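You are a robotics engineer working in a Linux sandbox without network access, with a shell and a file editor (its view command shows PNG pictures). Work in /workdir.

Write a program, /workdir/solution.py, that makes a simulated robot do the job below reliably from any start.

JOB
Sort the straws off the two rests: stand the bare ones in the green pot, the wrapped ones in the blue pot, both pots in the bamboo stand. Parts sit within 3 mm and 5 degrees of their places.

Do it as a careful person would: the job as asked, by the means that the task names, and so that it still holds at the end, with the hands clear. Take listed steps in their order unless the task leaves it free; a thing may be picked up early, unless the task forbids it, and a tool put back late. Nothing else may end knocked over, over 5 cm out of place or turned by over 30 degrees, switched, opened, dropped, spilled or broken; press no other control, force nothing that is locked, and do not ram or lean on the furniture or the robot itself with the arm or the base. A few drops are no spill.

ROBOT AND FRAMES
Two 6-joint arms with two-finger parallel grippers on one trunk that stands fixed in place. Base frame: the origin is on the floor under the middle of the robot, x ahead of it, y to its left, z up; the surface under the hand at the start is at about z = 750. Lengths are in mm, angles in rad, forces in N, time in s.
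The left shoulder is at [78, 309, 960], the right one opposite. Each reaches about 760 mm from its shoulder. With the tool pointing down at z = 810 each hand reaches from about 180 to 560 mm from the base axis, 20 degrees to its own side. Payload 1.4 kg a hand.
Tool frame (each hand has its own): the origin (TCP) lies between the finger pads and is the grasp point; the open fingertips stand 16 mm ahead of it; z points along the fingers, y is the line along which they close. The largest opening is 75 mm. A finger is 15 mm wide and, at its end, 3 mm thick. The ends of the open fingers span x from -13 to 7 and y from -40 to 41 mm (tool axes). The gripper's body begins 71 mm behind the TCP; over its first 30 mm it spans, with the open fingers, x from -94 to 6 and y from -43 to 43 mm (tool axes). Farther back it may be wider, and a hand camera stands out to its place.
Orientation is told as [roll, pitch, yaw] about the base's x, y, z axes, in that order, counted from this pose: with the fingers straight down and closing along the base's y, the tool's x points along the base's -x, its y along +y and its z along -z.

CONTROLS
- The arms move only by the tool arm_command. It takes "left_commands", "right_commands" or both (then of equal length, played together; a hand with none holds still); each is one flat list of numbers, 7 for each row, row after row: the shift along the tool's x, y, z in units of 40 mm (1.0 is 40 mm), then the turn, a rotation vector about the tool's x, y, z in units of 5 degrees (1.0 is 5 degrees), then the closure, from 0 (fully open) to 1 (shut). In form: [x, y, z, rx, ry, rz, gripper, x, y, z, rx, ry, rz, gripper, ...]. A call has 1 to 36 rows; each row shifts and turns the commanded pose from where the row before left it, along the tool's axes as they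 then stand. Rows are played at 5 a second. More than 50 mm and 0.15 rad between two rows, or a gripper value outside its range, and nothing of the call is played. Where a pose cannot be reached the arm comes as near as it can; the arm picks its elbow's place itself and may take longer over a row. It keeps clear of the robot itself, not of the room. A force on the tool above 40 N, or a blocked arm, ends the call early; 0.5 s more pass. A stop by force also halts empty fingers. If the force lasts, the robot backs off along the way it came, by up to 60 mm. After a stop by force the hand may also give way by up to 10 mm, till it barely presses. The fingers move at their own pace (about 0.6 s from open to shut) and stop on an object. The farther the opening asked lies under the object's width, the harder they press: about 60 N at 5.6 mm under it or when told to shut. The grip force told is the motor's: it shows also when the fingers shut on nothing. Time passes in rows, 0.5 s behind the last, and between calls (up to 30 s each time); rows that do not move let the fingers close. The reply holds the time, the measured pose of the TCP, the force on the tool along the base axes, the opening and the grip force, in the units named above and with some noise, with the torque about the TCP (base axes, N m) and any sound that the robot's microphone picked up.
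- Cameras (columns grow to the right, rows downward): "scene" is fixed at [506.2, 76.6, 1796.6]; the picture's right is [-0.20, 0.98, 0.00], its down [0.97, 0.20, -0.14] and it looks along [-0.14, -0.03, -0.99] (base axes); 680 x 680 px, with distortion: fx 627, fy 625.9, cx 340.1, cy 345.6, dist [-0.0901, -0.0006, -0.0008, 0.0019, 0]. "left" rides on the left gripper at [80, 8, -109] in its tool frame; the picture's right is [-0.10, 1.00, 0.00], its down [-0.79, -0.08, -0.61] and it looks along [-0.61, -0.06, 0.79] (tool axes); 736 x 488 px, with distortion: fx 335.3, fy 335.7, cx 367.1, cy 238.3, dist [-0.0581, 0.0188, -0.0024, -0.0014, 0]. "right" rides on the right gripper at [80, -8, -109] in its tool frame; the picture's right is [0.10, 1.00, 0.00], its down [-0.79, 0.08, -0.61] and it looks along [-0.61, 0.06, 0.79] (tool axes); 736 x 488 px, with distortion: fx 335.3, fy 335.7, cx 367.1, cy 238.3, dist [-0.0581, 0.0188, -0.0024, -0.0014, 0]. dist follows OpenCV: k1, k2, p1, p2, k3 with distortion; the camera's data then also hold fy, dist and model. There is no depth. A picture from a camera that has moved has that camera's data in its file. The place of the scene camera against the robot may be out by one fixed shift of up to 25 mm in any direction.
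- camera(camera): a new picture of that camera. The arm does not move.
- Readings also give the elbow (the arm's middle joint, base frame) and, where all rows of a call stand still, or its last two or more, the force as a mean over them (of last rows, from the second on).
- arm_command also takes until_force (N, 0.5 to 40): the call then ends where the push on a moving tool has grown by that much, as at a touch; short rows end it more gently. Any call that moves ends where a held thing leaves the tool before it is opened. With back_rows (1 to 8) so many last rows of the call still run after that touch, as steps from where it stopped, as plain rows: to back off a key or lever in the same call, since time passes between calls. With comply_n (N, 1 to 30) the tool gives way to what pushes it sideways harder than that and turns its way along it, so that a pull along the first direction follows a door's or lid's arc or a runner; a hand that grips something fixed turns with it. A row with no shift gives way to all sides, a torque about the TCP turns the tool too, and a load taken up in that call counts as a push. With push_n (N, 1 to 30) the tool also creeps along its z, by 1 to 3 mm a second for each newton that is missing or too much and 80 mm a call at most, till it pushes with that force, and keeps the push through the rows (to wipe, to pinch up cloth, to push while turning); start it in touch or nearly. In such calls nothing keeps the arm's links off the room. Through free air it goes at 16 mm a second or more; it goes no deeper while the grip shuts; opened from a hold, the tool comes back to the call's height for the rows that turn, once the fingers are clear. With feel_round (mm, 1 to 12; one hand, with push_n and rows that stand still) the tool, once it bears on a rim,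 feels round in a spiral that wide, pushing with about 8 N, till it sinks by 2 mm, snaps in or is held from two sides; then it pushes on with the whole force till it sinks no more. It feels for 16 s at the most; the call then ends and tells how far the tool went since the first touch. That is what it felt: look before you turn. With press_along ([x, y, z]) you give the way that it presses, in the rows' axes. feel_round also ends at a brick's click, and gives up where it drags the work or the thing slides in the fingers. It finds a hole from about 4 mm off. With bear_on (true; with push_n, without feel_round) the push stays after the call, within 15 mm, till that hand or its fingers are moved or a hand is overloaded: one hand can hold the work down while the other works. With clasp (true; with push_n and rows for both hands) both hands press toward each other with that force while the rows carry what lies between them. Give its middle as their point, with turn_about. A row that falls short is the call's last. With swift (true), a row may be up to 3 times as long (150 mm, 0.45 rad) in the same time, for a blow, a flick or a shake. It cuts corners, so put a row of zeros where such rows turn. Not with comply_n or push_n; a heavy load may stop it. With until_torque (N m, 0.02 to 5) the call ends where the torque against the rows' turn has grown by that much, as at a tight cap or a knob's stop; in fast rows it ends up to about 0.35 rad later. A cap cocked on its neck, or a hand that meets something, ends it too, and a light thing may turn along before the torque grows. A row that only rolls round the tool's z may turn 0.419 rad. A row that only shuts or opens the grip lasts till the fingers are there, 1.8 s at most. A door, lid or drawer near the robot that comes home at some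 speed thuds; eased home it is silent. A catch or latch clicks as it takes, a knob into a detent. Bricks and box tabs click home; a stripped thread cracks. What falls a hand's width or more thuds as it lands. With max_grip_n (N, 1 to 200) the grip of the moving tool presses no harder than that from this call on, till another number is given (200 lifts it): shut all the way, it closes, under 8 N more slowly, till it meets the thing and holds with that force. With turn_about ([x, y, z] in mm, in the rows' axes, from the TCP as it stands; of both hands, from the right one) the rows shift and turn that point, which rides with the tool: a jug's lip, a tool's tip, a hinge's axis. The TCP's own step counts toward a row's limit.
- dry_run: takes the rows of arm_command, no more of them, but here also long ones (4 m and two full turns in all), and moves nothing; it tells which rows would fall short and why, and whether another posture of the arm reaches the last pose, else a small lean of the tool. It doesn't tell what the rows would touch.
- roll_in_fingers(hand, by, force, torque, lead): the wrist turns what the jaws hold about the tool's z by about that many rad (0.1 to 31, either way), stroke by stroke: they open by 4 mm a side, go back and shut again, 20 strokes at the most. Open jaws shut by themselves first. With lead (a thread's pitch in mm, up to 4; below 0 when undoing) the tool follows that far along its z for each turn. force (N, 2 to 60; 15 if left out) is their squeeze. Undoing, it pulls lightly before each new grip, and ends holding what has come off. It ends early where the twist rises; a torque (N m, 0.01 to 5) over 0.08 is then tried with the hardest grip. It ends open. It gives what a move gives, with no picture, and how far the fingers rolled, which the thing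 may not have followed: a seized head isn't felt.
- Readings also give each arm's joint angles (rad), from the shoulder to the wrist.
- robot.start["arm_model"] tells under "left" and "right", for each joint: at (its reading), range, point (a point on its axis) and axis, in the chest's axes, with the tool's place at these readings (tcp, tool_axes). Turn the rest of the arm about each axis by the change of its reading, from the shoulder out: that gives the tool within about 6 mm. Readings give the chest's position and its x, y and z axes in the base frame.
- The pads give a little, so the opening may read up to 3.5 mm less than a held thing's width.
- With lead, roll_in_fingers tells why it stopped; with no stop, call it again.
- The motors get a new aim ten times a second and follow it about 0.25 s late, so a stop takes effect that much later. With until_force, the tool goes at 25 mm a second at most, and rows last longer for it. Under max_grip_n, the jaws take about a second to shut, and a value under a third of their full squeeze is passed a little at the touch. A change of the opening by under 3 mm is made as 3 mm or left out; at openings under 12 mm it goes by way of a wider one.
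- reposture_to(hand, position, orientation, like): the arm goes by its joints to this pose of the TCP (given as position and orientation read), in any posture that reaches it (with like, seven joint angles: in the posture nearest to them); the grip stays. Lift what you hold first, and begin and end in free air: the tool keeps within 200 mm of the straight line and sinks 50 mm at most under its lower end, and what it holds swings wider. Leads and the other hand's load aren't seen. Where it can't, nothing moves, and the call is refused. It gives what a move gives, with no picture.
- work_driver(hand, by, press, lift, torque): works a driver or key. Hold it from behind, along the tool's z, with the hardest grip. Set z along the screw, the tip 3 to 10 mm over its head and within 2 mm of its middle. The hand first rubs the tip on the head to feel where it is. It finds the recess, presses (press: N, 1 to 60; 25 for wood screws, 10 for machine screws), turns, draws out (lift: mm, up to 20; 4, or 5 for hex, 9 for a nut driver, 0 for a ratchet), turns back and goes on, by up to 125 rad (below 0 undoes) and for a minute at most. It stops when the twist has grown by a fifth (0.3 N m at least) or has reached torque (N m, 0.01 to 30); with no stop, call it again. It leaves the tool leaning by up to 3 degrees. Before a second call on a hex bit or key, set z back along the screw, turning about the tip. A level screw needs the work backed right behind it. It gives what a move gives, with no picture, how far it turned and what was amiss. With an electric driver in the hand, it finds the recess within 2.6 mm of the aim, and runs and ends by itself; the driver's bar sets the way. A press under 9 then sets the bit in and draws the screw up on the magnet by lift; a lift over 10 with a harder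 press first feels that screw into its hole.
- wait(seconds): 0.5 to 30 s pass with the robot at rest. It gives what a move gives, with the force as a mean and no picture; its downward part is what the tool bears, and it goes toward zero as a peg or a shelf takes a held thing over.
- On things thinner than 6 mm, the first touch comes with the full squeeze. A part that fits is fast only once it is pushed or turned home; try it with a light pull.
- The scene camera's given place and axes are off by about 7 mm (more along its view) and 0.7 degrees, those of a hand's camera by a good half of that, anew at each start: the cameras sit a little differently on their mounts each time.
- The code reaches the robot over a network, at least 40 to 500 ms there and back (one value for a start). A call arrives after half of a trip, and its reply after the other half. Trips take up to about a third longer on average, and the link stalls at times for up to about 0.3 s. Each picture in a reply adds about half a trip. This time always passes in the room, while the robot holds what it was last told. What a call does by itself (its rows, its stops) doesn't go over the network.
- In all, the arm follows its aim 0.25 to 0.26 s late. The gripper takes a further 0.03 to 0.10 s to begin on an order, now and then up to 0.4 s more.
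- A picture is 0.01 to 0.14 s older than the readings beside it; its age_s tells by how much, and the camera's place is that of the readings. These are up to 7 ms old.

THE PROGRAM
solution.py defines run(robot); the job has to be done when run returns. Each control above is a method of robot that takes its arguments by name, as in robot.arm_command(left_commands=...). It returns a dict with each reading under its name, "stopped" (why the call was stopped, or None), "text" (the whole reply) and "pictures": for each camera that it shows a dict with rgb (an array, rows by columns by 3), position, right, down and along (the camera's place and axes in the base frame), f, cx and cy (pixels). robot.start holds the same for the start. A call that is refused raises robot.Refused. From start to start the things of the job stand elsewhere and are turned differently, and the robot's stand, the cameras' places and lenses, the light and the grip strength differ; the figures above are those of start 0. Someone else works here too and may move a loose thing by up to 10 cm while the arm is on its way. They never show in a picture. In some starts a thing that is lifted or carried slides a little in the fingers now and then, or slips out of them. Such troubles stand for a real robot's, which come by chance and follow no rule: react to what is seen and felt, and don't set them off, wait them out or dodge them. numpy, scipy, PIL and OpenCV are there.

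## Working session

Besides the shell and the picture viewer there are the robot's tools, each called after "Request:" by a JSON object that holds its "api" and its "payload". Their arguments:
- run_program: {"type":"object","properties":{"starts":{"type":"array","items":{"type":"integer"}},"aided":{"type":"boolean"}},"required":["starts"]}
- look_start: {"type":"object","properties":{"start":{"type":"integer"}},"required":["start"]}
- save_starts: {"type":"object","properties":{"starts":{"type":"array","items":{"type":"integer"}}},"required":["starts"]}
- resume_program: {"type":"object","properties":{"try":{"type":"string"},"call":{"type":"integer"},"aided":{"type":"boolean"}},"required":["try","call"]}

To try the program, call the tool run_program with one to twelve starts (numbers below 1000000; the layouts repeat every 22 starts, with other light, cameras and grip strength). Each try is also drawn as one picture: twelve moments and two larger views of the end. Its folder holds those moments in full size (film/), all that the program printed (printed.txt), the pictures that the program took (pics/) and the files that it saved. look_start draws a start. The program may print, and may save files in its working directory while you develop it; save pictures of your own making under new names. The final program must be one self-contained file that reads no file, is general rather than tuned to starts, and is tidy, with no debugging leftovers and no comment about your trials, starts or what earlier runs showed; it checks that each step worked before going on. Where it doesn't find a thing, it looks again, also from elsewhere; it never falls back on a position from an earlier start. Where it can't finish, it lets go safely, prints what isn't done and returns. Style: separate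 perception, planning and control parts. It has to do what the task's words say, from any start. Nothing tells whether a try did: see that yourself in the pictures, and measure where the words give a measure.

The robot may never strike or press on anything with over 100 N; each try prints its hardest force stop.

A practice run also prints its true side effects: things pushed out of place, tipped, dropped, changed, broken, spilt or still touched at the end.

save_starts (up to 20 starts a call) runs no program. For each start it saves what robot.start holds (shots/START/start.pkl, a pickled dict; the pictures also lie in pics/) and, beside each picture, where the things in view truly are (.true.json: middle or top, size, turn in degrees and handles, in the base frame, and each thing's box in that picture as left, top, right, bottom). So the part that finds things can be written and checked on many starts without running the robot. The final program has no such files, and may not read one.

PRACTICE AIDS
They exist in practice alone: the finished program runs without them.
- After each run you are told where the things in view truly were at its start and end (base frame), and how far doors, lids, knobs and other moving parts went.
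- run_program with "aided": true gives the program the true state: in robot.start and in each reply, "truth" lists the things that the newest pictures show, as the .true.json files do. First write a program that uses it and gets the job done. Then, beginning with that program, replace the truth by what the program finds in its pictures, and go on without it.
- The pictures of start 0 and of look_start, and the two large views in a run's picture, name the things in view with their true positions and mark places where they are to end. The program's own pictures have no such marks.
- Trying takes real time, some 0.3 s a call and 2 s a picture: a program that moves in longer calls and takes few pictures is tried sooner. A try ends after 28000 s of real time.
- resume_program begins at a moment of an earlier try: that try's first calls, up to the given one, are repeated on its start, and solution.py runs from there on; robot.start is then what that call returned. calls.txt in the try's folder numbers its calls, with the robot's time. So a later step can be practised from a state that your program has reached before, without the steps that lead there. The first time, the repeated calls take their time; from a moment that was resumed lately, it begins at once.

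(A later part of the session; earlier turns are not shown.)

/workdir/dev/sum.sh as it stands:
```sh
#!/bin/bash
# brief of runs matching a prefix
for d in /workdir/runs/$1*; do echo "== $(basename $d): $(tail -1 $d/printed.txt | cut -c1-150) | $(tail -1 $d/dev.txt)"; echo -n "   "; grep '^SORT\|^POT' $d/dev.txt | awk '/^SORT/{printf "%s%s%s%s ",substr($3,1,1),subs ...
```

Request:
{"api": "run_program", "payload": {"starts": [106,109,110,111,112,113,114,115,116,117,118,119]}}

```text
start 106: the program ran to its end; ended at 760 s after 399 calls; force stops 0; side effects: none; picture: runs/015_start106/film.png
truly, at the start (base frame, mm): green paper pot middle [695.0, -161.0, 824.0], turned -153.0 degrees; bare straw middle [489.0, 180.0, 771.0], turned -91.0 degrees; bare straw middle [484.0, 273.0, 771.0], turned -91.0 degrees; bare straw middle [467.0, -321.0, 771.0], turned -95.0 degrees; bare straw middle [459.0, -414.0, 771.0], turned -95.0 degrees; bare straw middle [477.0, 118.0, 771.0], turned -91.0 degrees; bare straw middle [474.0, -353.0, 771.0], turned -95.0 degrees; bare straw middle [475.0, 211.0, 771.0], turned -91.0 degrees; blue paper pot middle [575.0, -99.0, 824.0], turned 8.0 degrees; sleeved straw middle [489.0, 242.0, 772.0], turned -91.0 degrees; sleeved straw middle [471.0, -446.0, 772.0], turned -95.0 degrees; sleeved straw middle [481.0, 149.0, 772.0], turned -91.0 degrees; sleeved straw middle [484.0, -292.0, 772.0], turned -95.0 degrees; sleeved straw middle [472.0, -384.0, 772.0], turned -95.0 degrees; straw rest middle [470.0, -368.0, 761.0], turned -95.0 degrees; bamboo stand middle [445.0, -80.0, 765.0], turned -90.0 degrees
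truly, at the end (base frame, mm): green paper pot middle [445.0, -142.0, 832.0], turned 152.0 degrees; bare straw middle [457.0, -133.0, 856.0], turned -97.0 degrees; bare straw middle [458.0, -121.0, 861.0], turned -107.0 degrees; bare straw middle [435.0, -166.0, 861.0], turned -70.0 degrees; bare straw middle [452.0, -159.0, 857.0], turned -71.0 degrees; bare straw middle [453.0, -128.0, 858.0], turned -109.0 degrees; bare straw middle [430.0, -150.0, 857.0], turned -60.0 degrees; bare straw middle [465.0, -137.0, 859.0], turned -104.0 degrees; blue paper pot middle [444.0, -18.0, 832.0], turned 24.0 degrees; sleeved straw middle [468.0, -25.0, 870.0], turned -110.0 degrees; sleeved straw middle [464.0, -17.0, 867.0], turned -51.0 degrees; sleeved straw middle [460.0, -32.0, 867.0], turned -98.0 degrees; sleeved straw middle [460.0, -4.0, 867.0], turned -64.0 degrees; sleeved straw middle [467.0, -10.0, 869.0], turned -55.0 degrees; straw rest middle [470.0, -368.0, 761.0], turned -95.0 degrees
Done.

start 109: the program ran to its end; ended at 821 s after 385 calls; force stops 0; side effects: none; picture: runs/015_start109/film.png
truly, at the start (base frame, mm): green paper pot middle [648.0, -99.0, 824.0], turned 165.0 degrees; bare straw middle [458.0, 199.0, 771.0], turned -91.0 degrees; bare straw middle [452.0, 292.0, 771.0], turned -91.0 degrees; bare straw middle [485.0, -277.0, 771.0], turned -83.0 degrees; bare straw middle [496.0, -370.0, 771.0], turned -83.0 degrees; bare straw middle [446.0, 137.0, 772.0], turned -91.0 degrees; bare straw middle [498.0, -307.0, 771.0], turned -83.0 degrees; bare straw middle [444.0, 230.0, 771.0], turned -91.0 degrees; blue paper pot middle [680.0, 35.0, 824.0], turned 110.0 degrees; sleeved straw middle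 [457.0, 261.0, 772.0], turned -91.0 degrees; sleeved straw middle [514.0, -399.0, 772.0], turned -83.0 degrees; sleeved straw middle [450.0, 168.0, 772.0], turned -91.0 degrees; sleeved straw middle [496.0, -245.0, 772.0], turned -83.0 degrees; sleeved straw middle [502.0, -338.0, 772.0], turned -83.0 degrees; straw rest middle [497.0, -323.0, 761.0], turned -83.0 degrees; straw rest middle [451.0, 214.0, 761.0], turned -91.0 degrees
truly, at the end (base frame, mm): green paper pot middle [443.0, -94.0, 832.0], turned 177.0 degrees; bare straw middle [442.0, -77.0, 856.0], turned -107.0 degrees; bare straw middle [440.0, -69.0, 861.0], turned -122.0 degrees; bare straw middle [464.0, -96.0, 858.0], turned -62.0 degrees; bare straw middle [454.0, -88.0, 860.0], turned -58.0 degrees; bare straw middle [457.0, -81.0, 860.0], turned -87.0 degrees; bare straw middle [461.0, -90.0, 857.0], turned -61.0 degrees; bare straw middle [451.0, -74.0, 859.0], turned -113.0 degrees; blue paper pot middle [444.0, 34.0, 832.0], turned 94.0 degrees; sleeved straw middle [444.0, 52.0, 865.0], turned -136.0 degrees; sleeved straw middle [417.0, 25.0, 871.0], turned -84.0 degrees; sleeved straw middle [453.0, 54.0, 866.0], turned -127.0 degrees; sleeved straw middle [419.0, 33.0, 870.0], turned -80.0 degrees; sleeved straw middle [437.0, 56.0, 868.0], turned -54.0 degrees; straw rest middle [497.0, -323.0, 761.0], turned -83.0 degrees
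Done.

start 110: the program ran to its end; ended at 947 s after 446 calls; force stops 0; side effects: none; picture: runs/015_start110/film.png
truly, at the start (base frame, mm): green paper pot middle [578.0, -66.0, 824.0], turned 13.0 degrees; bare straw middle [428.0, 243.0, 771.0], turned -88.0 degrees; bare straw middle [418.0, 336.0, 771.0], turned -88.0 degrees; bare straw middle [465.0, -221.0, 771.0], turned -101.0 degrees; bare straw middle [447.0, -312.0, 771.0], turned -101.0 degrees; bare straw middle [420.0, 181.0, 772.0], turned -88.0 degrees; bare straw middle [469.0, -253.0, 771.0], turned -101.0 degrees; bare straw middle [413.0, 273.0, 771.0], turned -88.0 degrees; blue paper pot middle [633.0, 70.0, 824.0], turned -74.0 degrees; sleeved straw middle [425.0, 305.0, 772.0], turned -88.0 degrees; sleeved straw middle [456.0, -346.0, 772.0], turned -101.0 degrees; sleeved straw middle [422.0, 212.0, 772.0], turned -88.0 degrees; sleeved straw middle [486.0, -194.0, 772.0], turned -101.0 degrees; sleeved straw middle [463.0, -284.0, 772.0], turned -101.0 degrees; bamboo stand middle [445.0, 20.0, 765.0], turned -90.0 degrees; straw rest middle [421.0, 258.0, 761.0], turned -88.0 degrees
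truly, at the end (base frame, mm): green paper pot middle [445.0, -44.0, 832.0], turned 30.0 degrees; bare straw middle [461.0, -46.0, 858.0], turned -116.0 degrees; bare straw middle [469.0, -47.0, 860.0], turned -104.0 degrees; bare straw middle [452.0, -27.0, 858.0], turned -45.0 degrees; bare straw middle [447.0, -23.0, 858.0], turned -51.0 degrees; bare straw middle [445.0, -63.0, 857.0], turned -106.0 degrees; bare straw middle [440.0, -29.0, 856.0], turned -47.0 degrees; bare straw middle [454.0, -63.0, 858.0], turned -103.0 degrees; blue paper pot middle [445.0, 82.0, 832.0], turned -41.0 degrees; sleeved straw middle [464.0, 81.0, 865.0], turned -79.0 degrees; sleeved straw middle [423.0, 71.0, 869.0], turned -25.0 degrees; sleeved straw middle [451.0, 91.0, 872.0], turned -74.0 degrees; sleeved straw middle [457.0, 99.0, 866.0], turned -20.0 degrees; sleeved straw middle [428.0, 96.0, 867.0], turned -16.0 degrees; straw rest middle [421.0, 258.0, 761.0], turned -88.0 degrees; straw rest middle [463.0, -268.0, 761.0], turned -101.0 degrees
Trouble: the green pot cannot be found
Trouble: the green pot cannot be found
Trouble: the green pot cannot be found
Not done: the result could not be checked.

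start 111: the program ran to its end; ended at 715 s after 397 calls; force stops 0; side effects: none; picture: runs/015_start111/film.png
truly, at the start (base frame, mm): green paper pot middle [686.0, -57.0, 824.0], turned 60.0 degrees; bare straw middle [424.0, 193.0, 771.0], turned -89.0 degrees; bare straw middle [416.0, 286.0, 771.0], turned -89.0 degrees; bare straw middle [471.0, -308.0, 771.0], turned -75.0 degrees; bare straw middle [495.0, -397.0, 771.0], turned -75.0 degrees; bare straw middle [415.0, 131.0, 772.0], turned -89.0 degrees; bare straw middle [488.0, -335.0, 771.0], turned -75.0 degrees; bare straw middle [409.0, 224.0, 771.0], turned -89.0 degrees; blue paper pot middle [633.0, 74.0, 824.0], turned 47.0 degrees; sleeved straw middle [422.0, 255.0, 772.0], turned -89.0 degrees; sleeved straw middle [517.0, -423.0, 772.0], turned -75.0 degrees; sleeved straw middle [417.0, 162.0, 772.0], turned -89.0 degrees; sleeved straw middle [477.0, -274.0, 772.0], turned -75.0 degrees; sleeved straw middle [497.0, -365.0, 772.0], turned -75.0 degrees; bamboo stand middle [445.0, -30.0, 765.0], turned -90.0 degrees; straw rest middle [490.0, -351.0, 761.0], turned -75.0 degrees
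truly, at the end (base frame, mm): green paper pot middle [445.0, -94.0, 832.0], turned 72.0 degrees; bare straw middle [442.0, -111.0, 857.0], turned -116.0 degrees; bare straw middle [437.0, -116.0, 859.0], turned -128.0 degrees; bare straw middle [466.0, -82.0, 860.0], turned -56.0 degrees; bare straw middle [452.0, -81.0, 856.0], turned -50.0 degrees; bare straw middle [466.0, -107.0, 861.0], turned -111.0 degrees; bare straw middle [464.0, -93.0, 858.0], turned -60.0 degrees; bare straw middle [449.0, -117.0, 859.0], turned -104.0 degrees; blue paper pot middle [443.0, 33.0, 832.0], turned 27.0 degrees; sleeved straw middle [444.0, 13.0, 865.0], turned -139.0 degrees; sleeved straw middle [463.0, 28.0, 867.0], turned -80.0 degrees; sleeved straw middle [448.0, 20.0, 867.0], turned -139.0 degrees; sleeved straw middle [468.0, 38.0, 869.0], turned -79.0 degrees; sleeved straw middle [464.0, 21.0, 868.0], turned -78.0 degrees; straw rest middle [490.0, -351.0, 761.0], turned -75.0 degrees
Done.

start 112: the program ran to its end; ended at 737 s after 372 calls; force stops 0; side effects: none; picture: runs/015_start112/film.png
truly, at the start (base frame, mm): green paper pot middle [569.0, -91.0, 824.0], turned 127.0 degrees; bare straw middle [412.0, 224.0, 771.0], turned -89.0 degrees; bare straw middle [405.0, 317.0, 771.0], turned -89.0 degrees; bare straw middle [485.0, -295.0, 771.0], turned -109.0 degrees; bare straw middle [454.0, -382.0, 771.0], turned -109.0 degrees; bare straw middle [402.0, 162.0, 771.0], turned -89.0 degrees; bare straw middle [484.0, -327.0, 771.0], turned -109.0 degrees; bare straw middle [398.0, 255.0, 771.0], turned -89.0 degrees; blue paper pot middle [627.0, 36.0, 824.0], turned -156.0 degrees; sleeved straw middle [411.0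, 286.0, 772.0], turned -89.0 degrees; sleeved straw middle [458.0, -416.0, 772.0], turned -109.0 degrees; sleeved straw middle [405.0, 193.0, 772.0], turned -89.0 degrees; sleeved straw middle [509.0, -270.0, 772.0], turned -109.0 degrees; sleeved straw middle [474.0, -356.0, 772.0], turned -109.0 degrees; bamboo stand middle [395.0, -30.0, 765.0], turned -90.0 degrees; straw rest middle [406.0, 239.0, 761.0], turned -89.0 degrees
truly, at the end (base frame, mm): green paper pot middle [394.0, -92.0, 832.0], turned 142.0 degrees; bare straw middle [411.0, -100.0, 858.0], turned -118.0 degrees; bare straw middle [419.0, -96.0, 861.0], turned -120.0 degrees; bare straw middle [401.0, -75.0, 858.0], turned -42.0 degrees; bare straw middle [408.0, -108.0, 861.0], turned -53.0 degrees; bare straw middle [410.0, -93.0, 858.0], turned -115.0 degrees; bare straw middle [396.0, -70.0, 859.0], turned -48.0 degrees; bare straw middle [401.0, -112.0, 858.0], turned -102.0 degrees; blue paper pot middle [394.0, 33.0, 832.0], turned 165.0 degrees; sleeved straw middle [390.0, 13.0, 866.0], turned -155.0 degrees; sleeved straw middle [419.0, 35.0, 869.0], turned -97.0 degrees; sleeved straw middle [396.0, 17.0, 866.0], turned -153.0 degrees; sleeved straw middle [414.0, 26.0, 868.0], turned -99.0 degrees; sleeved straw middle [410.0, 19.0, 866.0], turned -93.0 degrees; straw rest middle [476.0, -341.0, 761.0], turned -109.0 degrees; straw rest middle [406.0, 240.0, 761.0], turned -89.0 degrees
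Done.

start 113: the program ran to its end; ended at 783 s after 401 calls; force stops 0; side effects: none; picture: runs/015_start113/film.png
truly, at the start (base frame, mm): green paper pot middle [563.0, -171.0, 824.0], turned -171.0 degrees; bare straw middle [481.0, 180.0, 771.0], turned -87.0 degrees; bare straw middle [469.0, 272.0, 771.0], turned -87.0 degrees; bare straw middle [424.0, -328.0, 771.0], turned -89.0 degrees; bare straw middle [426.0, -421.0, 771.0], turned -89.0 degrees; bare straw middle [474.0, 117.0, 771.0], turned -87.0 degrees; bare straw middle [434.0, -358.0, 771.0], turned -89.0 degrees; bare straw middle [465.0, 210.0, 771.0], turned -87.0 degrees; blue paper pot middle [695.0, -21.0, 824.0], turned 58.0 degrees; sleeved straw middle [476.0, 242.0, 772.0], turned -87.0 degrees; sleeved straw middle [441.0, -451.0, 772.0], turned -89.0 degrees; sleeved straw middle [475.0, 148.0, 772.0], turned -87.0 degrees; sleeved straw middle [438.0, -296.0, 772.0], turned -89.0 degrees; sleeved straw middle [435.0, -389.0, 772.0], turned -89.0 degrees; straw rest middle [432.0, -374.0, 761.0], turned -89.0 degrees; straw rest middle [473.0, 195.0, 761.0], turned -87.0 degrees
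truly, at the end (base frame, mm): green paper pot middle [443.0, -144.0, 832.0], turned -151.0 degrees; bare straw middle [455.0, -154.0, 857.0], turned -119.0 degrees; bare straw middle [448.0, -165.0, 858.0], turned -119.0 degrees; bare straw middle [467.0, -138.0, 860.0], turned -56.0 degrees; bare straw middle [458.0, -136.0, 856.0], turned -44.0 degrees; bare straw middle [453.0, -148.0, 858.0], turned -116.0 degrees; bare straw middle [455.0, -128.0, 859.0], turned -57.0 degrees; bare straw middle [454.0, -162.0, 858.0], turned -115.0 degrees; blue paper pot middle [444.0, -16.0, 832.0], turned 43.0 degrees; sleeved straw middle [418.0, -15.0, 870.0], turned -135.0 degrees; sleeved straw middle [432.0, -30.0, 866.0], turned -101.0 degrees; sleeved straw middle [436.0, -37.0, 867.0], turned -142.0 degrees; sleeved straw middle [423.0, -24.0, 868.0], turned -82.0 degrees; sleeved straw middle [465.0, -5.0, 868.0], turned -100.0 degrees; straw rest middle [432.0, -374.0, 761.0], turned -89.0 degrees
Done.

start 114: the program ran to its end; ended at 806 s after 363 calls; force stops 0; side effects: none; picture: runs/015_start114/film.png
truly, at the start (base frame, mm): green paper pot middle [590.0, -145.0, 824.0], turned 82.0 degrees; bare straw middle [429.0, 179.0, 771.0], turned -91.0 degrees; bare straw middle [424.0, 272.0, 771.0], turned -91.0 degrees; bare straw middle [424.0, -356.0, 771.0], turned -90.0 degrees; bare straw middle [423.0, -449.0, 771.0], turned -90.0 degrees; bare straw middle [416.0, 118.0, 771.0], turned -91.0 degrees; bare straw middle [433.0, -387.0, 771.0], turned -90.0 degrees; bare straw middle [415.0, 211.0, 771.0], turned -91.0 degrees; blue paper pot middle [579.0, -26.0, 824.0], turned -92.0 degrees; sleeved straw middle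 [429.0, 241.0, 772.0], turned -91.0 degrees; sleeved straw middle [438.0, -480.0, 772.0], turned -90.0 degrees; sleeved straw middle [420.0, 148.0, 772.0], turned -91.0 degrees; sleeved straw middle [439.0, -325.0, 772.0], turned -90.0 degrees; sleeved straw middle [434.0, -418.0, 772.0], turned -90.0 degrees; straw rest middle [423.0, 195.0, 761.0], turned -91.0 degrees; straw rest middle [431.0, -403.0, 761.0], turned -90.0 degrees
truly, at the end (base frame, mm): green paper pot middle [395.0, -143.0, 832.0], turned 105.0 degrees; bare straw middle [410.0, -131.0, 857.0], turned -112.0 degrees; bare straw middle [383.0, -122.0, 860.0], turned -110.0 degrees; bare straw middle [406.0, -125.0, 859.0], turned -55.0 degrees; bare straw middle [404.0, -134.0, 859.0], turned -47.0 degrees; bare straw middle [409.0, -154.0, 857.0], turned -99.0 degrees; bare straw middle [399.0, -129.0, 860.0], turned -53.0 degrees; bare straw middle [395.0, -120.0, 859.0], turned -96.0 degrees; blue paper pot middle [395.0, -18.0, 832.0], turned -84.0 degrees; sleeved straw middle [402.0, -40.0, 868.0], turned -113.0 degrees; sleeved straw middle [417.0, -18.0, 867.0], turned -46.0 degrees; sleeved straw middle [406.0, -32.0, 866.0], turned -112.0 degrees; sleeved straw middle [417.0, -9.0, 868.0], turned -52.0 degrees; sleeved straw middle [405.0, 2.0, 867.0], turned -56.0 degrees; straw rest middle [431.0, -403.0, 761.0], turned -90.0 degrees
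Done.

start 115: the program ran to its end; ended at 918 s after 407 calls; force stops 0; side effects: none; picture: runs/015_start115/film.png
truly, at the start (base frame, mm): green paper pot middle [648.0, -75.0, 824.0], turned 127.0 degrees; bare straw middle [545.0, 234.0, 771.0], turned -93.0 degrees; bare straw middle [544.0, 327.0, 771.0], turned -93.0 degrees; bare straw middle [495.0, -295.0, 771.0], turned -96.0 degrees; bare straw middle [485.0, -388.0, 771.0], turned -96.0 degrees; bare straw middle [531.0, 172.0, 771.0], turned -93.0 degrees; bare straw middle [501.0, -327.0, 771.0], turned -96.0 degrees; bare straw middle [532.0, 265.0, 771.0], turned -93.0 degrees; blue paper pot middle [712.0, 56.0, 824.0], turned -99.0 degrees; sleeved straw middle [547.0, 296.0, 772.0], turned -93.0 degrees; sleeved straw middle [497.0, -420.0, 772.0], turned -96.0 degrees; sleeved straw middle [536.0, 203.0, 772.0], turned -93.0 degrees; sleeved straw middle [513.0, -266.0, 772.0], turned -96.0 degrees; sleeved straw middle [499.0, -358.0, 772.0], turned -96.0 degrees; straw rest middle [540.0, 249.0, 761.0], turned -93.0 degrees; straw rest middle [497.0, -342.0, 761.0], turned -96.0 degrees
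truly, at the end (base frame, mm): green paper pot middle [496.0, -92.0, 832.0], turned 99.0 degrees; bare straw middle [504.0, -104.0, 857.0], turned -149.0 degrees; bare straw middle [499.0, -111.0, 858.0], turned -157.0 degrees; bare straw middle [511.0, -107.0, 858.0], turned -99.0 degrees; bare straw middle [516.0, -100.0, 859.0], turned -100.0 degrees; bare straw middle [497.0, -103.0, 858.0], turned -146.0 degrees; bare straw middle [519.0, -93.0, 860.0], turned -99.0 degrees; bare straw middle [492.0, -110.0, 857.0], turned -143.0 degrees; blue paper pot middle [495.0, 33.0, 832.0], turned -98.0 degrees; sleeved straw middle [506.0, 56.0, 870.0], turned -104.0 degrees; sleeved straw middle [487.0, 55.0, 869.0], turned -23.0 degrees; sleeved straw middle [520.0, 23.0, 870.0], turned -112.0 degrees; sleeved straw middle [480.0, 50.0, 868.0], turned -105.0 degrees; sleeved straw middle [466.0, 25.0, 872.0], turned -81.0 degrees; straw rest middle [497.0, -342.0, 761.0], turned -96.0 degrees
Trouble: the green pot is out of reach
Done.

start 116: the program ran to its end; ended at 952 s after 340 calls; force stops 0; side effects: none; picture: runs/015_start116/film.png
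truly, at the start (base frame, mm): green paper pot middle [631.0, -262.0, 824.0], turned 39.0 degrees; bare straw middle [483.0, 135.0, 771.0], turned -92.0 degrees; bare straw middle [480.0, 228.0, 771.0], turned -92.0 degrees; bare straw middle [487.0, -415.0, 771.0], turned -71.0 degrees; bare straw middle [517.0, -503.0, 771.0], turned -71.0 degrees; bare straw middle [470.0, 73.0, 771.0], turned -92.0 degrees; bare straw middle [507.0, -441.0, 771.0], turned -71.0 degrees; bare straw middle [470.0, 167.0, 771.0], turned -92.0 degrees; blue paper pot middle [734.0, -100.0, 824.0], turned 34.0 degrees; sleeved straw middle [484.0, 197.0, 772.0], turned -92.0 degrees; sleeved straw middle [541.0, -527.0, 772.0], turned -71.0 degrees; sleeved straw middle [474.0, 104.0, 772.0], turned -92.0 degrees; sleeved straw middle [491.0, -380.0, 772.0], turned -71.0 degrees; sleeved straw middle [517.0, -470.0, 772.0], turned -71.0 degrees; straw rest middle [477.0, 151.0, 761.0], turned -92.0 degrees; straw rest middle [509.0, -456.0, 761.0], turned -71.0 degrees
truly, at the end (base frame, mm): green paper pot middle [494.0, -192.0, 832.0], turned 47.0 degrees; bare straw middle [506.0, -173.0, 858.0], turned -132.0 degrees; bare straw middle [482.0, -170.0, 860.0], turned -132.0 degrees; bare straw middle [513.0, -193.0, 858.0], turned -79.0 degrees; bare straw middle [505.0, -181.0, 856.0], turned -85.0 degrees; bare straw middle [486.0, -183.0, 858.0], turned -148.0 degrees; bare straw middle [512.0, -186.0, 858.0], turned -88.0 degrees; bare straw middle [497.0, -169.0, 859.0], turned -130.0 degrees; blue paper pot middle [775.0, 26.0, 824.0], turned 86.0 degrees; sleeved straw middle [747.0, 36.0, 864.0], turned -111.0 degrees; sleeved straw middle [541.0, -527.0, 772.0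], turned -71.0 degrees; sleeved straw middle [755.0, 33.0, 864.0], turned -106.0 degrees; sleeved straw middle [491.0, -380.0, 772.0], turned -71.0 degrees; sleeved straw middle [517.0, -470.0, 772.0], turned -71.0 degrees; straw rest middle [509.0, -456.0, 761.0], turned -71.0 degrees
Trouble: the blue pot is not where it was
Trouble: a wrapped straw is out of reach
Trouble: a wrapped straw is out of reach
Trouble: a wrapped straw is out of reach
Trouble: a wrapped straw is out of reach
Trouble: no hand can bring a pot to the stand
Trouble: no hand can bring a pot to the stand
Trouble: no hand can bring a pot to the stand
Trouble: a wrapped straw is out of reach
Trouble: a wrapped straw is out of reach
Trouble: no hand can bring a pot to the stand
Not done: a wrapped straw is not in its pot; a wrapped straw is not in its pot; a wrapped straw is not in its pot; the blue pot is not in the stand.

start 117: the program ran to its end; ended at 750 s after 403 calls; force stops 0; side effects: none; picture: runs/015_start117/film.png
truly, at the start (base frame, mm): green paper pot middle [541.0, -33.0, 824.0], turned 179.0 degrees; bare straw middle [423.0, 230.0, 771.0], turned -92.0 degrees; bare straw middle [419.0, 323.0, 771.0], turned -92.0 degrees; bare straw middle [461.0, -229.0, 771.0], turned -87.0 degrees; bare straw middle [466.0, -322.0, 771.0], turned -87.0 degrees; bare straw middle [411.0, 168.0, 771.0], turned -92.0 degrees; bare straw middle [472.0, -259.0, 771.0], turned -87.0 degrees; bare straw middle [410.0, 261.0, 771.0], turned -92.0 degrees; blue paper pot middle [553.0, 81.0, 824.0], turned 164.0 degrees; sleeved straw middle [424.0, 292.0, 772.0], turned -92.0 degrees; sleeved straw middle [482.0, -352.0, 772.0], turned -87.0 degrees;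 sleeved straw middle [415.0, 199.0, 772.0], turned -92.0 degrees; sleeved straw middle [474.0, -197.0, 772.0], turned -87.0 degrees; sleeved straw middle [474.0, -290.0, 772.0], turned -87.0 degrees; straw rest middle [417.0, 245.0, 761.0], turned -92.0 degrees; straw rest middle [470.0, -275.0, 761.0], turned -87.0 degrees
truly, at the end (base frame, mm): green paper pot middle [394.0, -94.0, 832.0], turned 172.0 degrees; bare straw middle [410.0, -109.0, 859.0], turned -137.0 degrees; bare straw middle [417.0, -102.0, 860.0], turned -145.0 degrees; bare straw middle [405.0, -92.0, 858.0], turned -63.0 degrees; bare straw middle [413.0, -94.0, 858.0], turned -74.0 degrees; bare straw middle [391.0, -115.0, 858.0], turned -145.0 degrees; bare straw middle [411.0, -87.0, 857.0], turned -66.0 degrees; bare straw middle [409.0, -117.0, 861.0], turned -144.0 degrees; blue paper pot middle [394.0, 34.0, 832.0], turned 124.0 degrees; sleeved straw middle [403.0, 10.0, 870.0], turned -158.0 degrees; sleeved straw middle [408.0, 50.0, 867.0], turned -95.0 degrees; sleeved straw middle [411.0, 25.0, 866.0], turned -158.0 degrees; sleeved straw middle [415.0, 43.0, 868.0], turned -93.0 degrees; sleeved straw middle [419.0, 34.0, 869.0], turned -101.0 degrees; straw rest middle [417.0, 245.0, 761.0], turned -92.0 degrees; straw rest middle [470.0, -275.0, 761.0], turned -87.0 degrees
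Done.

start 118: the program ran to its end; ended at 859 s after 379 calls; force stops 0; side effects: none; picture: runs/015_start118/film.png
truly, at the start (base frame, mm): green paper pot middle [665.0, -51.0, 824.0], turned 24.0 degrees; bare straw middle [494.0, 283.0, 771.0], turned -85.0 degrees; bare straw middle [480.0, 375.0, 771.0], turned -85.0 degrees; bare straw middle [480.0, -223.0, 771.0], turned -97.0 degrees; bare straw middle [469.0, -315.0, 771.0], turned -97.0 degrees; bare straw middle [489.0, 220.0, 771.0], turned -85.0 degrees; bare straw middle [486.0, -255.0, 771.0], turned -97.0 degrees; bare straw middle [478.0, 312.0, 771.0], turned -85.0 degrees; blue paper pot middle [625.0, 118.0, 824.0], turned -59.0 degrees; sleeved straw middle [488.0, 344.0, 772.0], turned -85.0 degrees; sleeved straw middle [480.0, -348.0, 772.0], turned -97.0 degrees; sleeved straw middle [489.0, 251.0, 772.0], turned -85.0 degrees; sleeved straw middle [499.0, -194.0, 772.0], turned -97.0 degrees; sleeved straw middle [483.0, -286.0, 772.0], turned -97.0 degrees; straw rest middle [487.0, 297.0, 761.0], turned -85.0 degrees; straw rest middle [482.0, -270.0, 761.0], turned -97.0 degrees
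truly, at the end (base frame, mm): green paper pot middle [445.0, -45.0, 832.0], turned 58.0 degrees; bare straw middle [455.0, -33.0, 859.0], turned -85.0 degrees; bare straw middle [463.0, -37.0, 858.0], turned -68.0 degrees; bare straw middle [456.0, -24.0, 860.0], turned -39.0 degrees; bare straw middle [463.0, -29.0, 860.0], turned -35.0 degrees; bare straw middle [457.0, -40.0, 859.0], turned -85.0 degrees; bare straw middle [445.0, -25.0, 857.0], turned -51.0 degrees; bare straw middle [462.0, -45.0, 856.0], turned -79.0 degrees; blue paper pot middle [443.0, 82.0, 832.0], turned -72.0 degrees; sleeved straw middle [465.0, 70.0, 870.0], turned -123.0 degrees; sleeved straw middle [454.0, 61.0, 868.0], turned -67.0 degrees; sleeved straw middle [446.0, 62.0, 866.0], turned -115.0 degrees; sleeved straw middle [462.0, 83.0, 866.0], turned -65.0 degrees; sleeved straw middle [453.0, 69.0, 869.0], turned -62.0 degrees; straw rest middle [482.0, -270.0, 761.0], turned -97.0 degrees
Done.

start 119: the program ran to its end; ended at 729 s after 361 calls; force stops 0; side effects: none; picture: runs/015_start119/film.png
truly, at the start (base frame, mm): green paper pot middle [623.0, -72.0, 824.0], turned 38.0 degrees; bare straw middle [471.0, 280.0, 771.0], turned -89.0 degrees; bare straw middle [462.0, 373.0, 771.0], turned -89.0 degrees; bare straw middle [488.0, -294.0, 771.0], turned -119.0 degrees; bare straw middle [443.0, -375.0, 771.0], turned -119.0 degrees; bare straw middle [462.0, 218.0, 771.0], turned -89.0 degrees; bare straw middle [482.0, -326.0, 771.0], turned -119.0 degrees; bare straw middle [456.0, 311.0, 771.0], turned -89.0 degrees; blue paper pot middle [683.0, 71.0, 824.0], turned 164.0 degrees; sleeved straw middle [468.0, 342.0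, 772.0], turned -89.0 degrees; sleeved straw middle [441.0, -410.0, 772.0], turned -119.0 degrees; sleeved straw middle [464.0, 249.0, 772.0], turned -89.0 degrees; sleeved straw middle [516.0, -274.0, 772.0], turned -119.0 degrees; sleeved straw middle [467.0, -353.0, 772.0], turned -119.0 degrees; straw rest middle [464.0, 296.0, 761.0], turned -89.0 degrees; straw rest middle [472.0, -338.0, 761.0], turned -119.0 degrees
truly, at the end (base frame, mm): green paper pot middle [445.0, -94.0, 832.0], turned 36.0 degrees; bare straw middle [447.0, -117.0, 859.0], turned -131.0 degrees; bare straw middle [446.0, -110.0, 859.0], turned -124.0 degrees; bare straw middle [458.0, -86.0, 856.0], turned -61.0 degrees; bare straw middle [466.0, -87.0, 859.0], turned -63.0 degrees; bare straw middle [436.0, -106.0, 856.0], turned -121.0 degrees; bare straw middle [449.0, -74.0, 858.0], turned -70.0 degrees; bare straw middle [440.0, -119.0, 860.0], turned -122.0 degrees; blue paper pot middle [444.0, 34.0, 832.0], turned 137.0 degrees; sleeved straw middle [462.0, 28.0, 865.0], turned -145.0 degrees; sleeved straw middle [418.0, 20.0, 872.0], turned -90.0 degrees; sleeved straw middle [456.0, 13.0, 869.0], turned -137.0 degrees; sleeved straw middle [457.0, 22.0, 865.0], turned -82.0 degrees; sleeved straw middle [414.0, 30.0, 872.0], turned -84.0 degrees; straw rest middle [472.0, -338.0, 761.0], turned -119.0 degrees; straw rest middle [464.0, 296.0, 761.0], turned -88.0 degrees
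Done.
```

```bash
cd /workdir/dev; ./sum.sh 015 8; tail -40 /workdir/runs/015_start110/dev.txt | cut -c1-170; grep -n "found\|POT\|TROUBLE\|SORT" /workdir/runs/015_start116/dev.txt | head -50
```

```text
== 015_start106: Done. | cpu 106 calls 399
   Pgr rb38 rb38 rb38 lb44 lb44 lb44 lb50 lw44 lw56 rw44 rw44 rw44 Pbr Pgr 
 placed [-2.8 -1.4 0. ]; placed [-1. -0.1 0.2]; placed [ 0.8 -0.3 0.4];
== 015_start109: Done. | cpu 97 calls 385
   lb38 lb38 lb38 lb44 rb38 rb44 rb44 rw56 rw56 rw56 lw44 lw50 Pgr Pbl 
 placed [-1.3 -1.4 0.3]; placed [-0.9 1.5 0.1];
== 015_start110: Not done: the result could not be checked. | cpu 116 calls 446
   lb38 lb38 lb38 lb38 rb38 rb38 rb38 rw44 rw44 rw56 lw38 lw38 Pbl Pgr 
 placed [ 0.2 -0.6 0.5]; placed [ 0.4 -1.4 0.2];TROUBLE 398 the green pot cannot be found;TROUBLE 422 the green pot cannot be found;TROUBLE 446 the green pot cannot be found;
== 015_start111: Done. | cpu 106 calls 397
   lb38 lb38 lb38 lb38 rb38 rb38 rb44 rw50 rw56 rw62 lw38 lw62 lw44 Pgr Pbl 
 placed [ 0.3 -1.4 0. ]; placed [-1.8 1.1 0.1];
== 015_start112: Done. | cpu 103 calls 372
   lb38 lb38 lb38 lb38 rb38 rb38 rb38 rw44 rw44 rw56 lw38 lw38 Pgr Pbl 
 stray 179 bare straw [288.8 122. 753.4] False ; placed [-1.1 0.2 0.3]; placed [-1. 0.2 0.5];
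== 015_start113: Done. | cpu 109 calls 401
   rb68 rb38 rb68 lb38 lb38 lb38 lb44 lw50 lw56 rw38 rw38 rw44 Pgr Pbl 
 placed [-1.4 -1.7 0.1]; placed [0. 1.4 0.2];
== 015_start114: Done. | cpu 102 calls 363
   lb38 lb38 lb38 lb38 rb38 rb38 rb38 rw38 rw38 rw44 lw38 lw38 Pgr Pbl 
 placed [ 0.5 -0.5 0.2]; placed [ 0.5 -1. 0.2];
== 015_start115: Done. | cpu 108 calls 407
   rb38 rb44 rb44 lb56 lb50 lb56 lb56 lb56 lb50 lw62 lw68 lw56 rw50 rw50 rw50 Pgr Pbl 
TROUBLE 129 the green pot is out of reach; placed [1.1 0.7 0.2]; placed [0.6 0.6 0.1];
== 015_start116: Not done: a wrapped straw is not in its pot; a wrapped straw is not in its pot; a wrapped straw is not in its pot; the blue pot is not in the stand. | cpu 1100 calls 340
   Pbr Pgr Pgr lb44 lb50 lb50 lb56 rb38 rb44 rb44R rb44 lw92R lw92 Pgr 
 placed [0.1 1.1 1.1];TROUBLE 69 the blue pot is not where it was; placed [-0.4 0.1 0.4];TROUBLE 289 a wrapped straw is out of reach;TROUBLE 292 a wrapped straw is out of reach;TROUBLE 293 a wrapped straw is out of reach;TROUBLE 294 a wrapped straw is out of reach; placed [-0.3 0.7 0.4];
== 015_start117: Done. | cpu 117 calls 403
   lb38 lb38 lb38 rb38 rb38 rb38 lb44R lb44 lw38 rw44 rw44 rw44 lw44R lw44 Pgr Pbl 
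 placed [-0.8 -1.8 0.4]; placed [-0.3 1.9 0.4];
== 015_start118: Done. | cpu 108 calls 379
   rb38 rb38 rb38 lb50 lb50 lb50 lb50 lw56 lw56 rw50 rw50 rw56 Pgr Pbl 
 placed [ 0.3 -1.7 0.4]; placed [-2.2 -0.3 1.3];
== 015_start119: Done. | cpu 93 calls 361
   rb38 rb38 rb38 lb38 lb38 lb38 lb38 lw44 lw50 rw44 rw44 rw56 Pgr Pbl 
 placed [ 0.4 -1.9 0.3]; placed [-0.7 1.3 0.2];
  299 left blue_pot=1.00 
  301 left blue_pot=1.00 
  303 left blue_pot=1.00 
  shut 307 63.9 3.1
  312 right stand=0.95 *blue_pot=0.90 
  316 right stand=0.96 *blue_pot=0.87 
  320 right stand=0.96 *blue_pot=0.84 
  323 right stand=0.96 *blue_pot=0.90 
  326 left blue_pot=1.00 
  327 right blue_pot=0.81 
  placed [ 0.2 -0.6  0.5]
POT 328 green pot right [446.1 -39.  758. ]
   probe 330 scene g=1.00 b=0.78
   probe 333 scene g=1.00 b=0.78
  335 right green_pot=1.00 
  337 right green_pot=1.00 
  339 right green_pot=0.98 
  shut 344 64.9 3.0
  349 left stand=0.98 *green_pot=0.70 
  352 left stand=0.98 *green_pot=0.73 
  355 left stand=0.97 *green_pot=0.62 
  361 left stand=0.97 *green_pot=0.61 rest=0.40 
  365 right green_pot=1.00 
  366 left green_pot=0.75 
  placed [ 0.4 -1.4  0.2]
STOCK 367
   probe 376 scene b=0.81 g=0.59
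   probe 378 scene b=0.78 g=0.59
   probe 387 scene b=0.75 g=0.66
   probe 389 scene b=0.75 g=0.66
   probe 393 scene b=0.75 g=0.69
TROUBLE 398 the green pot cannot be found
RECOVER 398
STOCK 398
TROUBLE 422 the green pot cannot be found
RECOVER 422
STOCK 422
TROUBLE 446 the green pot cannot be found
RECOVER 446
cpu 116 calls 446
1:  found stand [ 494.4 -129.9  750. ]
2:  found rest [472.  147.4 750. ]
3:  found rest [ 510.1 -459.   750. ]
4:  found pot [730.3 -98.  750. ]
5:  found pot [ 628.3 -261.2  750. ]
6:POT 33 blue pot right [721.8  12.  750. ]
18:POT 65 green pot right [ 638.4 -132.   750. ]
20:TROUBLE 69 the blue pot is not where it was
23:  found blue pot [774.3  27.2 750. ]
27:POT 72 green pot right [ 638.5 -120.   750. ]
38:SORT 106 left bare straw drop 44  t=43
44:SORT 124 left bare straw drop 50  t=45
50:SORT 141 left bare straw drop 50  t=49
56:SORT 158 left bare straw drop 56  t=53
64:SORT 179 right bare straw drop 38  t=57
70:SORT 197 right bare straw drop 44  t=62
76:SORT 215 right bare straw drop 44 relay t=71
80:SORT 230 right bare straw drop 44  t=74
90:SORT 250 left wrapped straw drop 92 relay t=142
96:SORT 268 left wrapped straw drop 92  t=164
102:TROUBLE 289 a wrapped straw is out of reach
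108:TROUBLE 292 a wrapped straw is out of reach
114:TROUBLE 293 a wrapped straw is out of reach
121:TROUBLE 294 a wrapped straw is out of reach
128:POT 295 green pot right [ 494.4 -191.3  758. ]
142:TROUBLE 330 no hand can bring a pot to the stand
148:TROUBLE 333 no hand can bring a pot to the stand
154:TROUBLE 334 no hand can bring a pot to the stand
164:TROUBLE 336 a wrapped straw is out of reach
171:TROUBLE 337 a wrapped straw is out of reach
178:TROUBLE 338 no hand can bring a pot to the stand
```

```bash
cd /workdir/dev; sed -n 6,27p /workdir/runs/015_start116/dev.txt | cut -c1-170; sed -n 55,72p /workdir/runs/015_start116/calls.txt | cut -c1-150; cat v.py; cat t30.py
```

```text
POT 33 blue pot right [721.8  12.  750. ]
   probe 36 scene b=1.00 g=1.00
  38 right blue_pot=1.00 
  40 right blue_pot=1.00 
  42 right blue_pot=0.98 
  shut 45 65.1 3.2
  50 left *blue_pot=1.00 stand=0.99 bare_straw=0.40 
  57 left *blue_pot=1.00 stand=0.99 bare_straw=0.40 
  60 left *blue_pot=1.00 stand=0.99 bare_straw=0.40 
  63 right blue_pot=0.97 
  64 left bare_straw=0.40 blue_pot=1.00 
  placed [0.1 1.1 1.1]
POT 65 green pot right [ 638.4 -132.   750. ]
  68 right green_pot=1.00 blue_pot=0.21 
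TROUBLE 69 the blue pot is not where it was
RECOVER 69
STOCK 69
  found blue pot [774.3  27.2 750. ]
  cand True 0.0 [ 882. -682.]
  cand False 1.9 [726.  80.]
  stock 12 {False: 0, True: 0}
POT 72 green pot right [ 638.5 -120.   750. ]
55 107.2 s arm_command
56 107.3 s camera
57 107.5 s camera
58 109.4 s arm_command
59 109.5 s camera
60 109.7 s camera
61 111.6 s arm_command
62 114.4 s arm_command
63 114.5 s camera
64 114.8 s camera
65 118.0 s arm_command
66 122.2 s arm_command
67 126.3 s arm_command
68 126.4 s camera
69 126.8 s camera
70 133.4 s arm_command
71 137.8 s arm_command
72 137.9 s camera
from lib import *
run=sys.argv[1];L=loadlog(run);ims=[];sc=float(sys.argv[3])
for i in map(int,sys.argv[4:]):
    while not L[i]['pictures']: i+=1
    for c,p in L[i]['pictures'].items():
        im=p['rgb'][:,:,::-1].copy();cv2.putText(im,f'{i} {c}',(5,25),0,0.8,(0,0,255),2);ims.append(cv2.resize(im,None,fx=sc,fy=sc,interpolation=cv2.INTER_AREA))
montage(ims,'/workdir/view/a.png',int(sys.argv[2]))
from lib import *
run,n,k,a,b=sys.argv[1],sys.argv[2],*map(int,sys.argv[3:6])
L=loadlog(run);w=undump(L[k]['world']);h=w.hands[n]
for t in w.things():
    if isinstance(t,Pot): print(t.name,t.place,len(t.straws))
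names=['fing']*4+['body','motors','lens','stalk']
for q in range(a,b+1):
    c=L[q]['args'].get(n+'_commands')
    if not c: continue
    p=q-1
    while n+'_position' not in L[p]: p-=1
    T=read_pose(L[p],n);print('call',q,L[q]['text'].split('\n')[0][:80],[l for l in L[q]['text'].split('\n') if 'heard' in l or 'hardest' in l])
    for r in np.array(c).reshape(-1,7):
        T=T@from_twist(np.r_[r[3:6]*5*DEG,r[:3]*40]);jj=ideal_joints(h.side,T)
        tool=arm_frames(h.side,jj,h.state)[3]
        out=[]
        for t in w.all(Pot):
            parts=Hand.fingers(27)+[Hand.BODY,Hand.MOTORS,Hand.LENS,Hand.STALK]
            g=[t.distance(apply(tool,cloud(p_,8))).min() for p_ in parts]+[t.distance(apply(P,cloud(s_,12))).min() for P,s_ in h.links(jj)[1:]]
            out.append('%s %s %.0f'%(t.name,(names+['fore','wrist','wmotor'])[np.argmin(g)],min(g)))
        print(tool[:3,3].round(),tool[:3,2],jj,out)
```

```bash
cd /workdir/dev; python t30.py 015_start116 right 64 65 67 | sed -E 's/\[[^]]*\] \[[^]]*\] \[(.)blue/ \1blue/' | cut -c1-150; python v.py 015_start116 2 0.8 63 64 68 69
```

```text
green pot [ 630.65 -261.64  750.  ] 0
blue pot [722.11  13.32 750.88] 0
call 65 clock: 118.0 []
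[662. -16. 887.] [ 0.83  0.39 -0.4 ] [ 0.43  0.9   1.31 -0.25  1.55  0.05] ['green pot wrist 115', 'blue pot fing 12']
[659. -17. 910.] [ 0.83  0.39 -0.4 ] [ 0.43  0.86  1.3  -0.19  1.55  0.05] ['green pot wrist 114', 'blue pot fing 12']
[655. -19. 936.] [ 0.83  0.39 -0.4 ] [ 0.43  0.8   1.29 -0.13  1.55  0.05] ['green pot wrist 111', 'blue pot fing 24']
[651. -22. 958.] [ 0.83  0.39 -0.4 ] [ 0.43  0.76  1.28 -0.08  1.55  0.05] ['green pot wrist 111', 'blue pot fing 47']
[647. -24. 974.] [ 0.83  0.39 -0.4 ] [ 0.43  0.72  1.28 -0.04  1.55  0.05] ['green pot body 112', 'blue pot fing 62']
[647. -24. 974.] [ 0.83  0.39 -0.4 ] [ 0.43  0.72  1.28 -0.04  1.55  0.05] ['green pot body 112', 'blue pot fing 62']
[647. -23. 959.] [ 0.83  0.39 -0.4 ] [ 0.43  0.74  1.31 -0.09  1.55  0.05] ['green pot wrist 111', 'blue pot fing 47']
[647. -23. 938.] [ 0.83  0.39 -0.4 ] [ 0.43  0.76  1.35 -0.16  1.55  0.05] ['green pot wrist 112', 'blue pot fing 30']
[646. -24. 924.] [ 0.83  0.39 -0.4 ] [ 0.43  0.78  1.39 -0.21  1.55  0.05] ['green pot wrist 111', 'blue pot fing 25']
[646. -24. 924.] [ 0.83  0.39 -0.4 ] [ 0.43  0.78  1.39 -0.21  1.55  0.05] ['green pot wrist 111', 'blue pot fing 25']
call 67 clock: 126.3 []
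[637. -28. 940.] [ 0.83  0.39 -0.39] [ 0.43  0.72  1.43 -0.19  1.55  0.04] ['green pot body 111', 'blue pot fing 37']
[624. -35. 955.] [ 0.83  0.39 -0.39] [ 0.43  0.64  1.49 -0.17  1.55  0.04] ['green pot body 106', 'blue pot fing 53']
[610. -41. 970.] [ 0.83  0.39 -0.4 ] [ 0.43  0.57  1.55 -0.16  1.55  0.04] ['green pot body 105', 'blue pot fing 67']
[600. -46. 979.] [ 0.83  0.39 -0.4 ] [ 0.43  0.52  1.59 -0.14  1.55  0.04] ['green pot body 105', 'blue pot fing 77']
[600. -46. 979.] [ 0.83  0.39 -0.4 ] [ 0.43  0.52  1.59 -0.14  1.55  0.04] ['green pot body 105', 'blue pot fing 77']
[601. -61. 976.] [ 0.84  0.37 -0.4 ] [ 0.41  0.5   1.63 -0.16  1.55  0.04] ['green pot body 93', 'blue pot fing 78']
[600. -82. 972.] [ 0.85  0.34 -0.4 ] [ 0.37  0.47  1.68 -0.18  1.55  0.04] ['green pot body 89', 'blue pot fing 87']
[ 598. -108.  967.] [ 0.86  0.31 -0.41] [ 0.33  0.44  1.74 -0.21  1.55  0.04] ['green pot fing 78', 'blue pot fing 103']
[ 594. -135.  961.] [ 0.87  0.27 -0.41] [ 0.29  0.41  1.81 -0.24  1.55  0.04] ['green pot fing 63', 'blue pot fing 125']
[ 588. -163.  955.] [ 0.88  0.23 -0.42] [ 0.24  0.37  1.89 -0.27  1.55  0.04] ['green pot fing 44', 'blue pot fing 152']
[ 579. -191.  949.] [ 0.89  0.18 -0.43] [ 0.2   0.34  1.96 -0.3   1.55  0.03] ['green pot fing 37', 'blue pot body 167']
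[ 570. -216.  942.] [ 0.89  0.14 -0.43] [ 0.15  0.3   2.03 -0.33  1.55  0.03] ['green pot fing 31', 'blue pot body 189']
[ 560. -238.  937.] [ 0.89  0.11 -0.44] [ 0.11  0.27  2.09 -0.36  1.55  0.03] ['green pot fing 25', 'blue pot body 211']
[ 551. -255.  932.] [ 0.89  0.08 -0.44] [ 0.08  0.25  2.14 -0.38  1.55  0.03] ['green pot fing 24', 'blue pot body 229']
[ 544. -267.  928.] [ 0.89  0.06 -0.44] [ 0.06  0.23  2.18 -0.4   1.55  0.03] ['green pot fing 29', 'blue pot body 242']
[ 544. -267.  928.] [ 0.89  0.06 -0.44] [ 0.06  0.23  2.18 -0.4   1.55  0.03] ['green pot fing 29', 'blue pot body 242']
```

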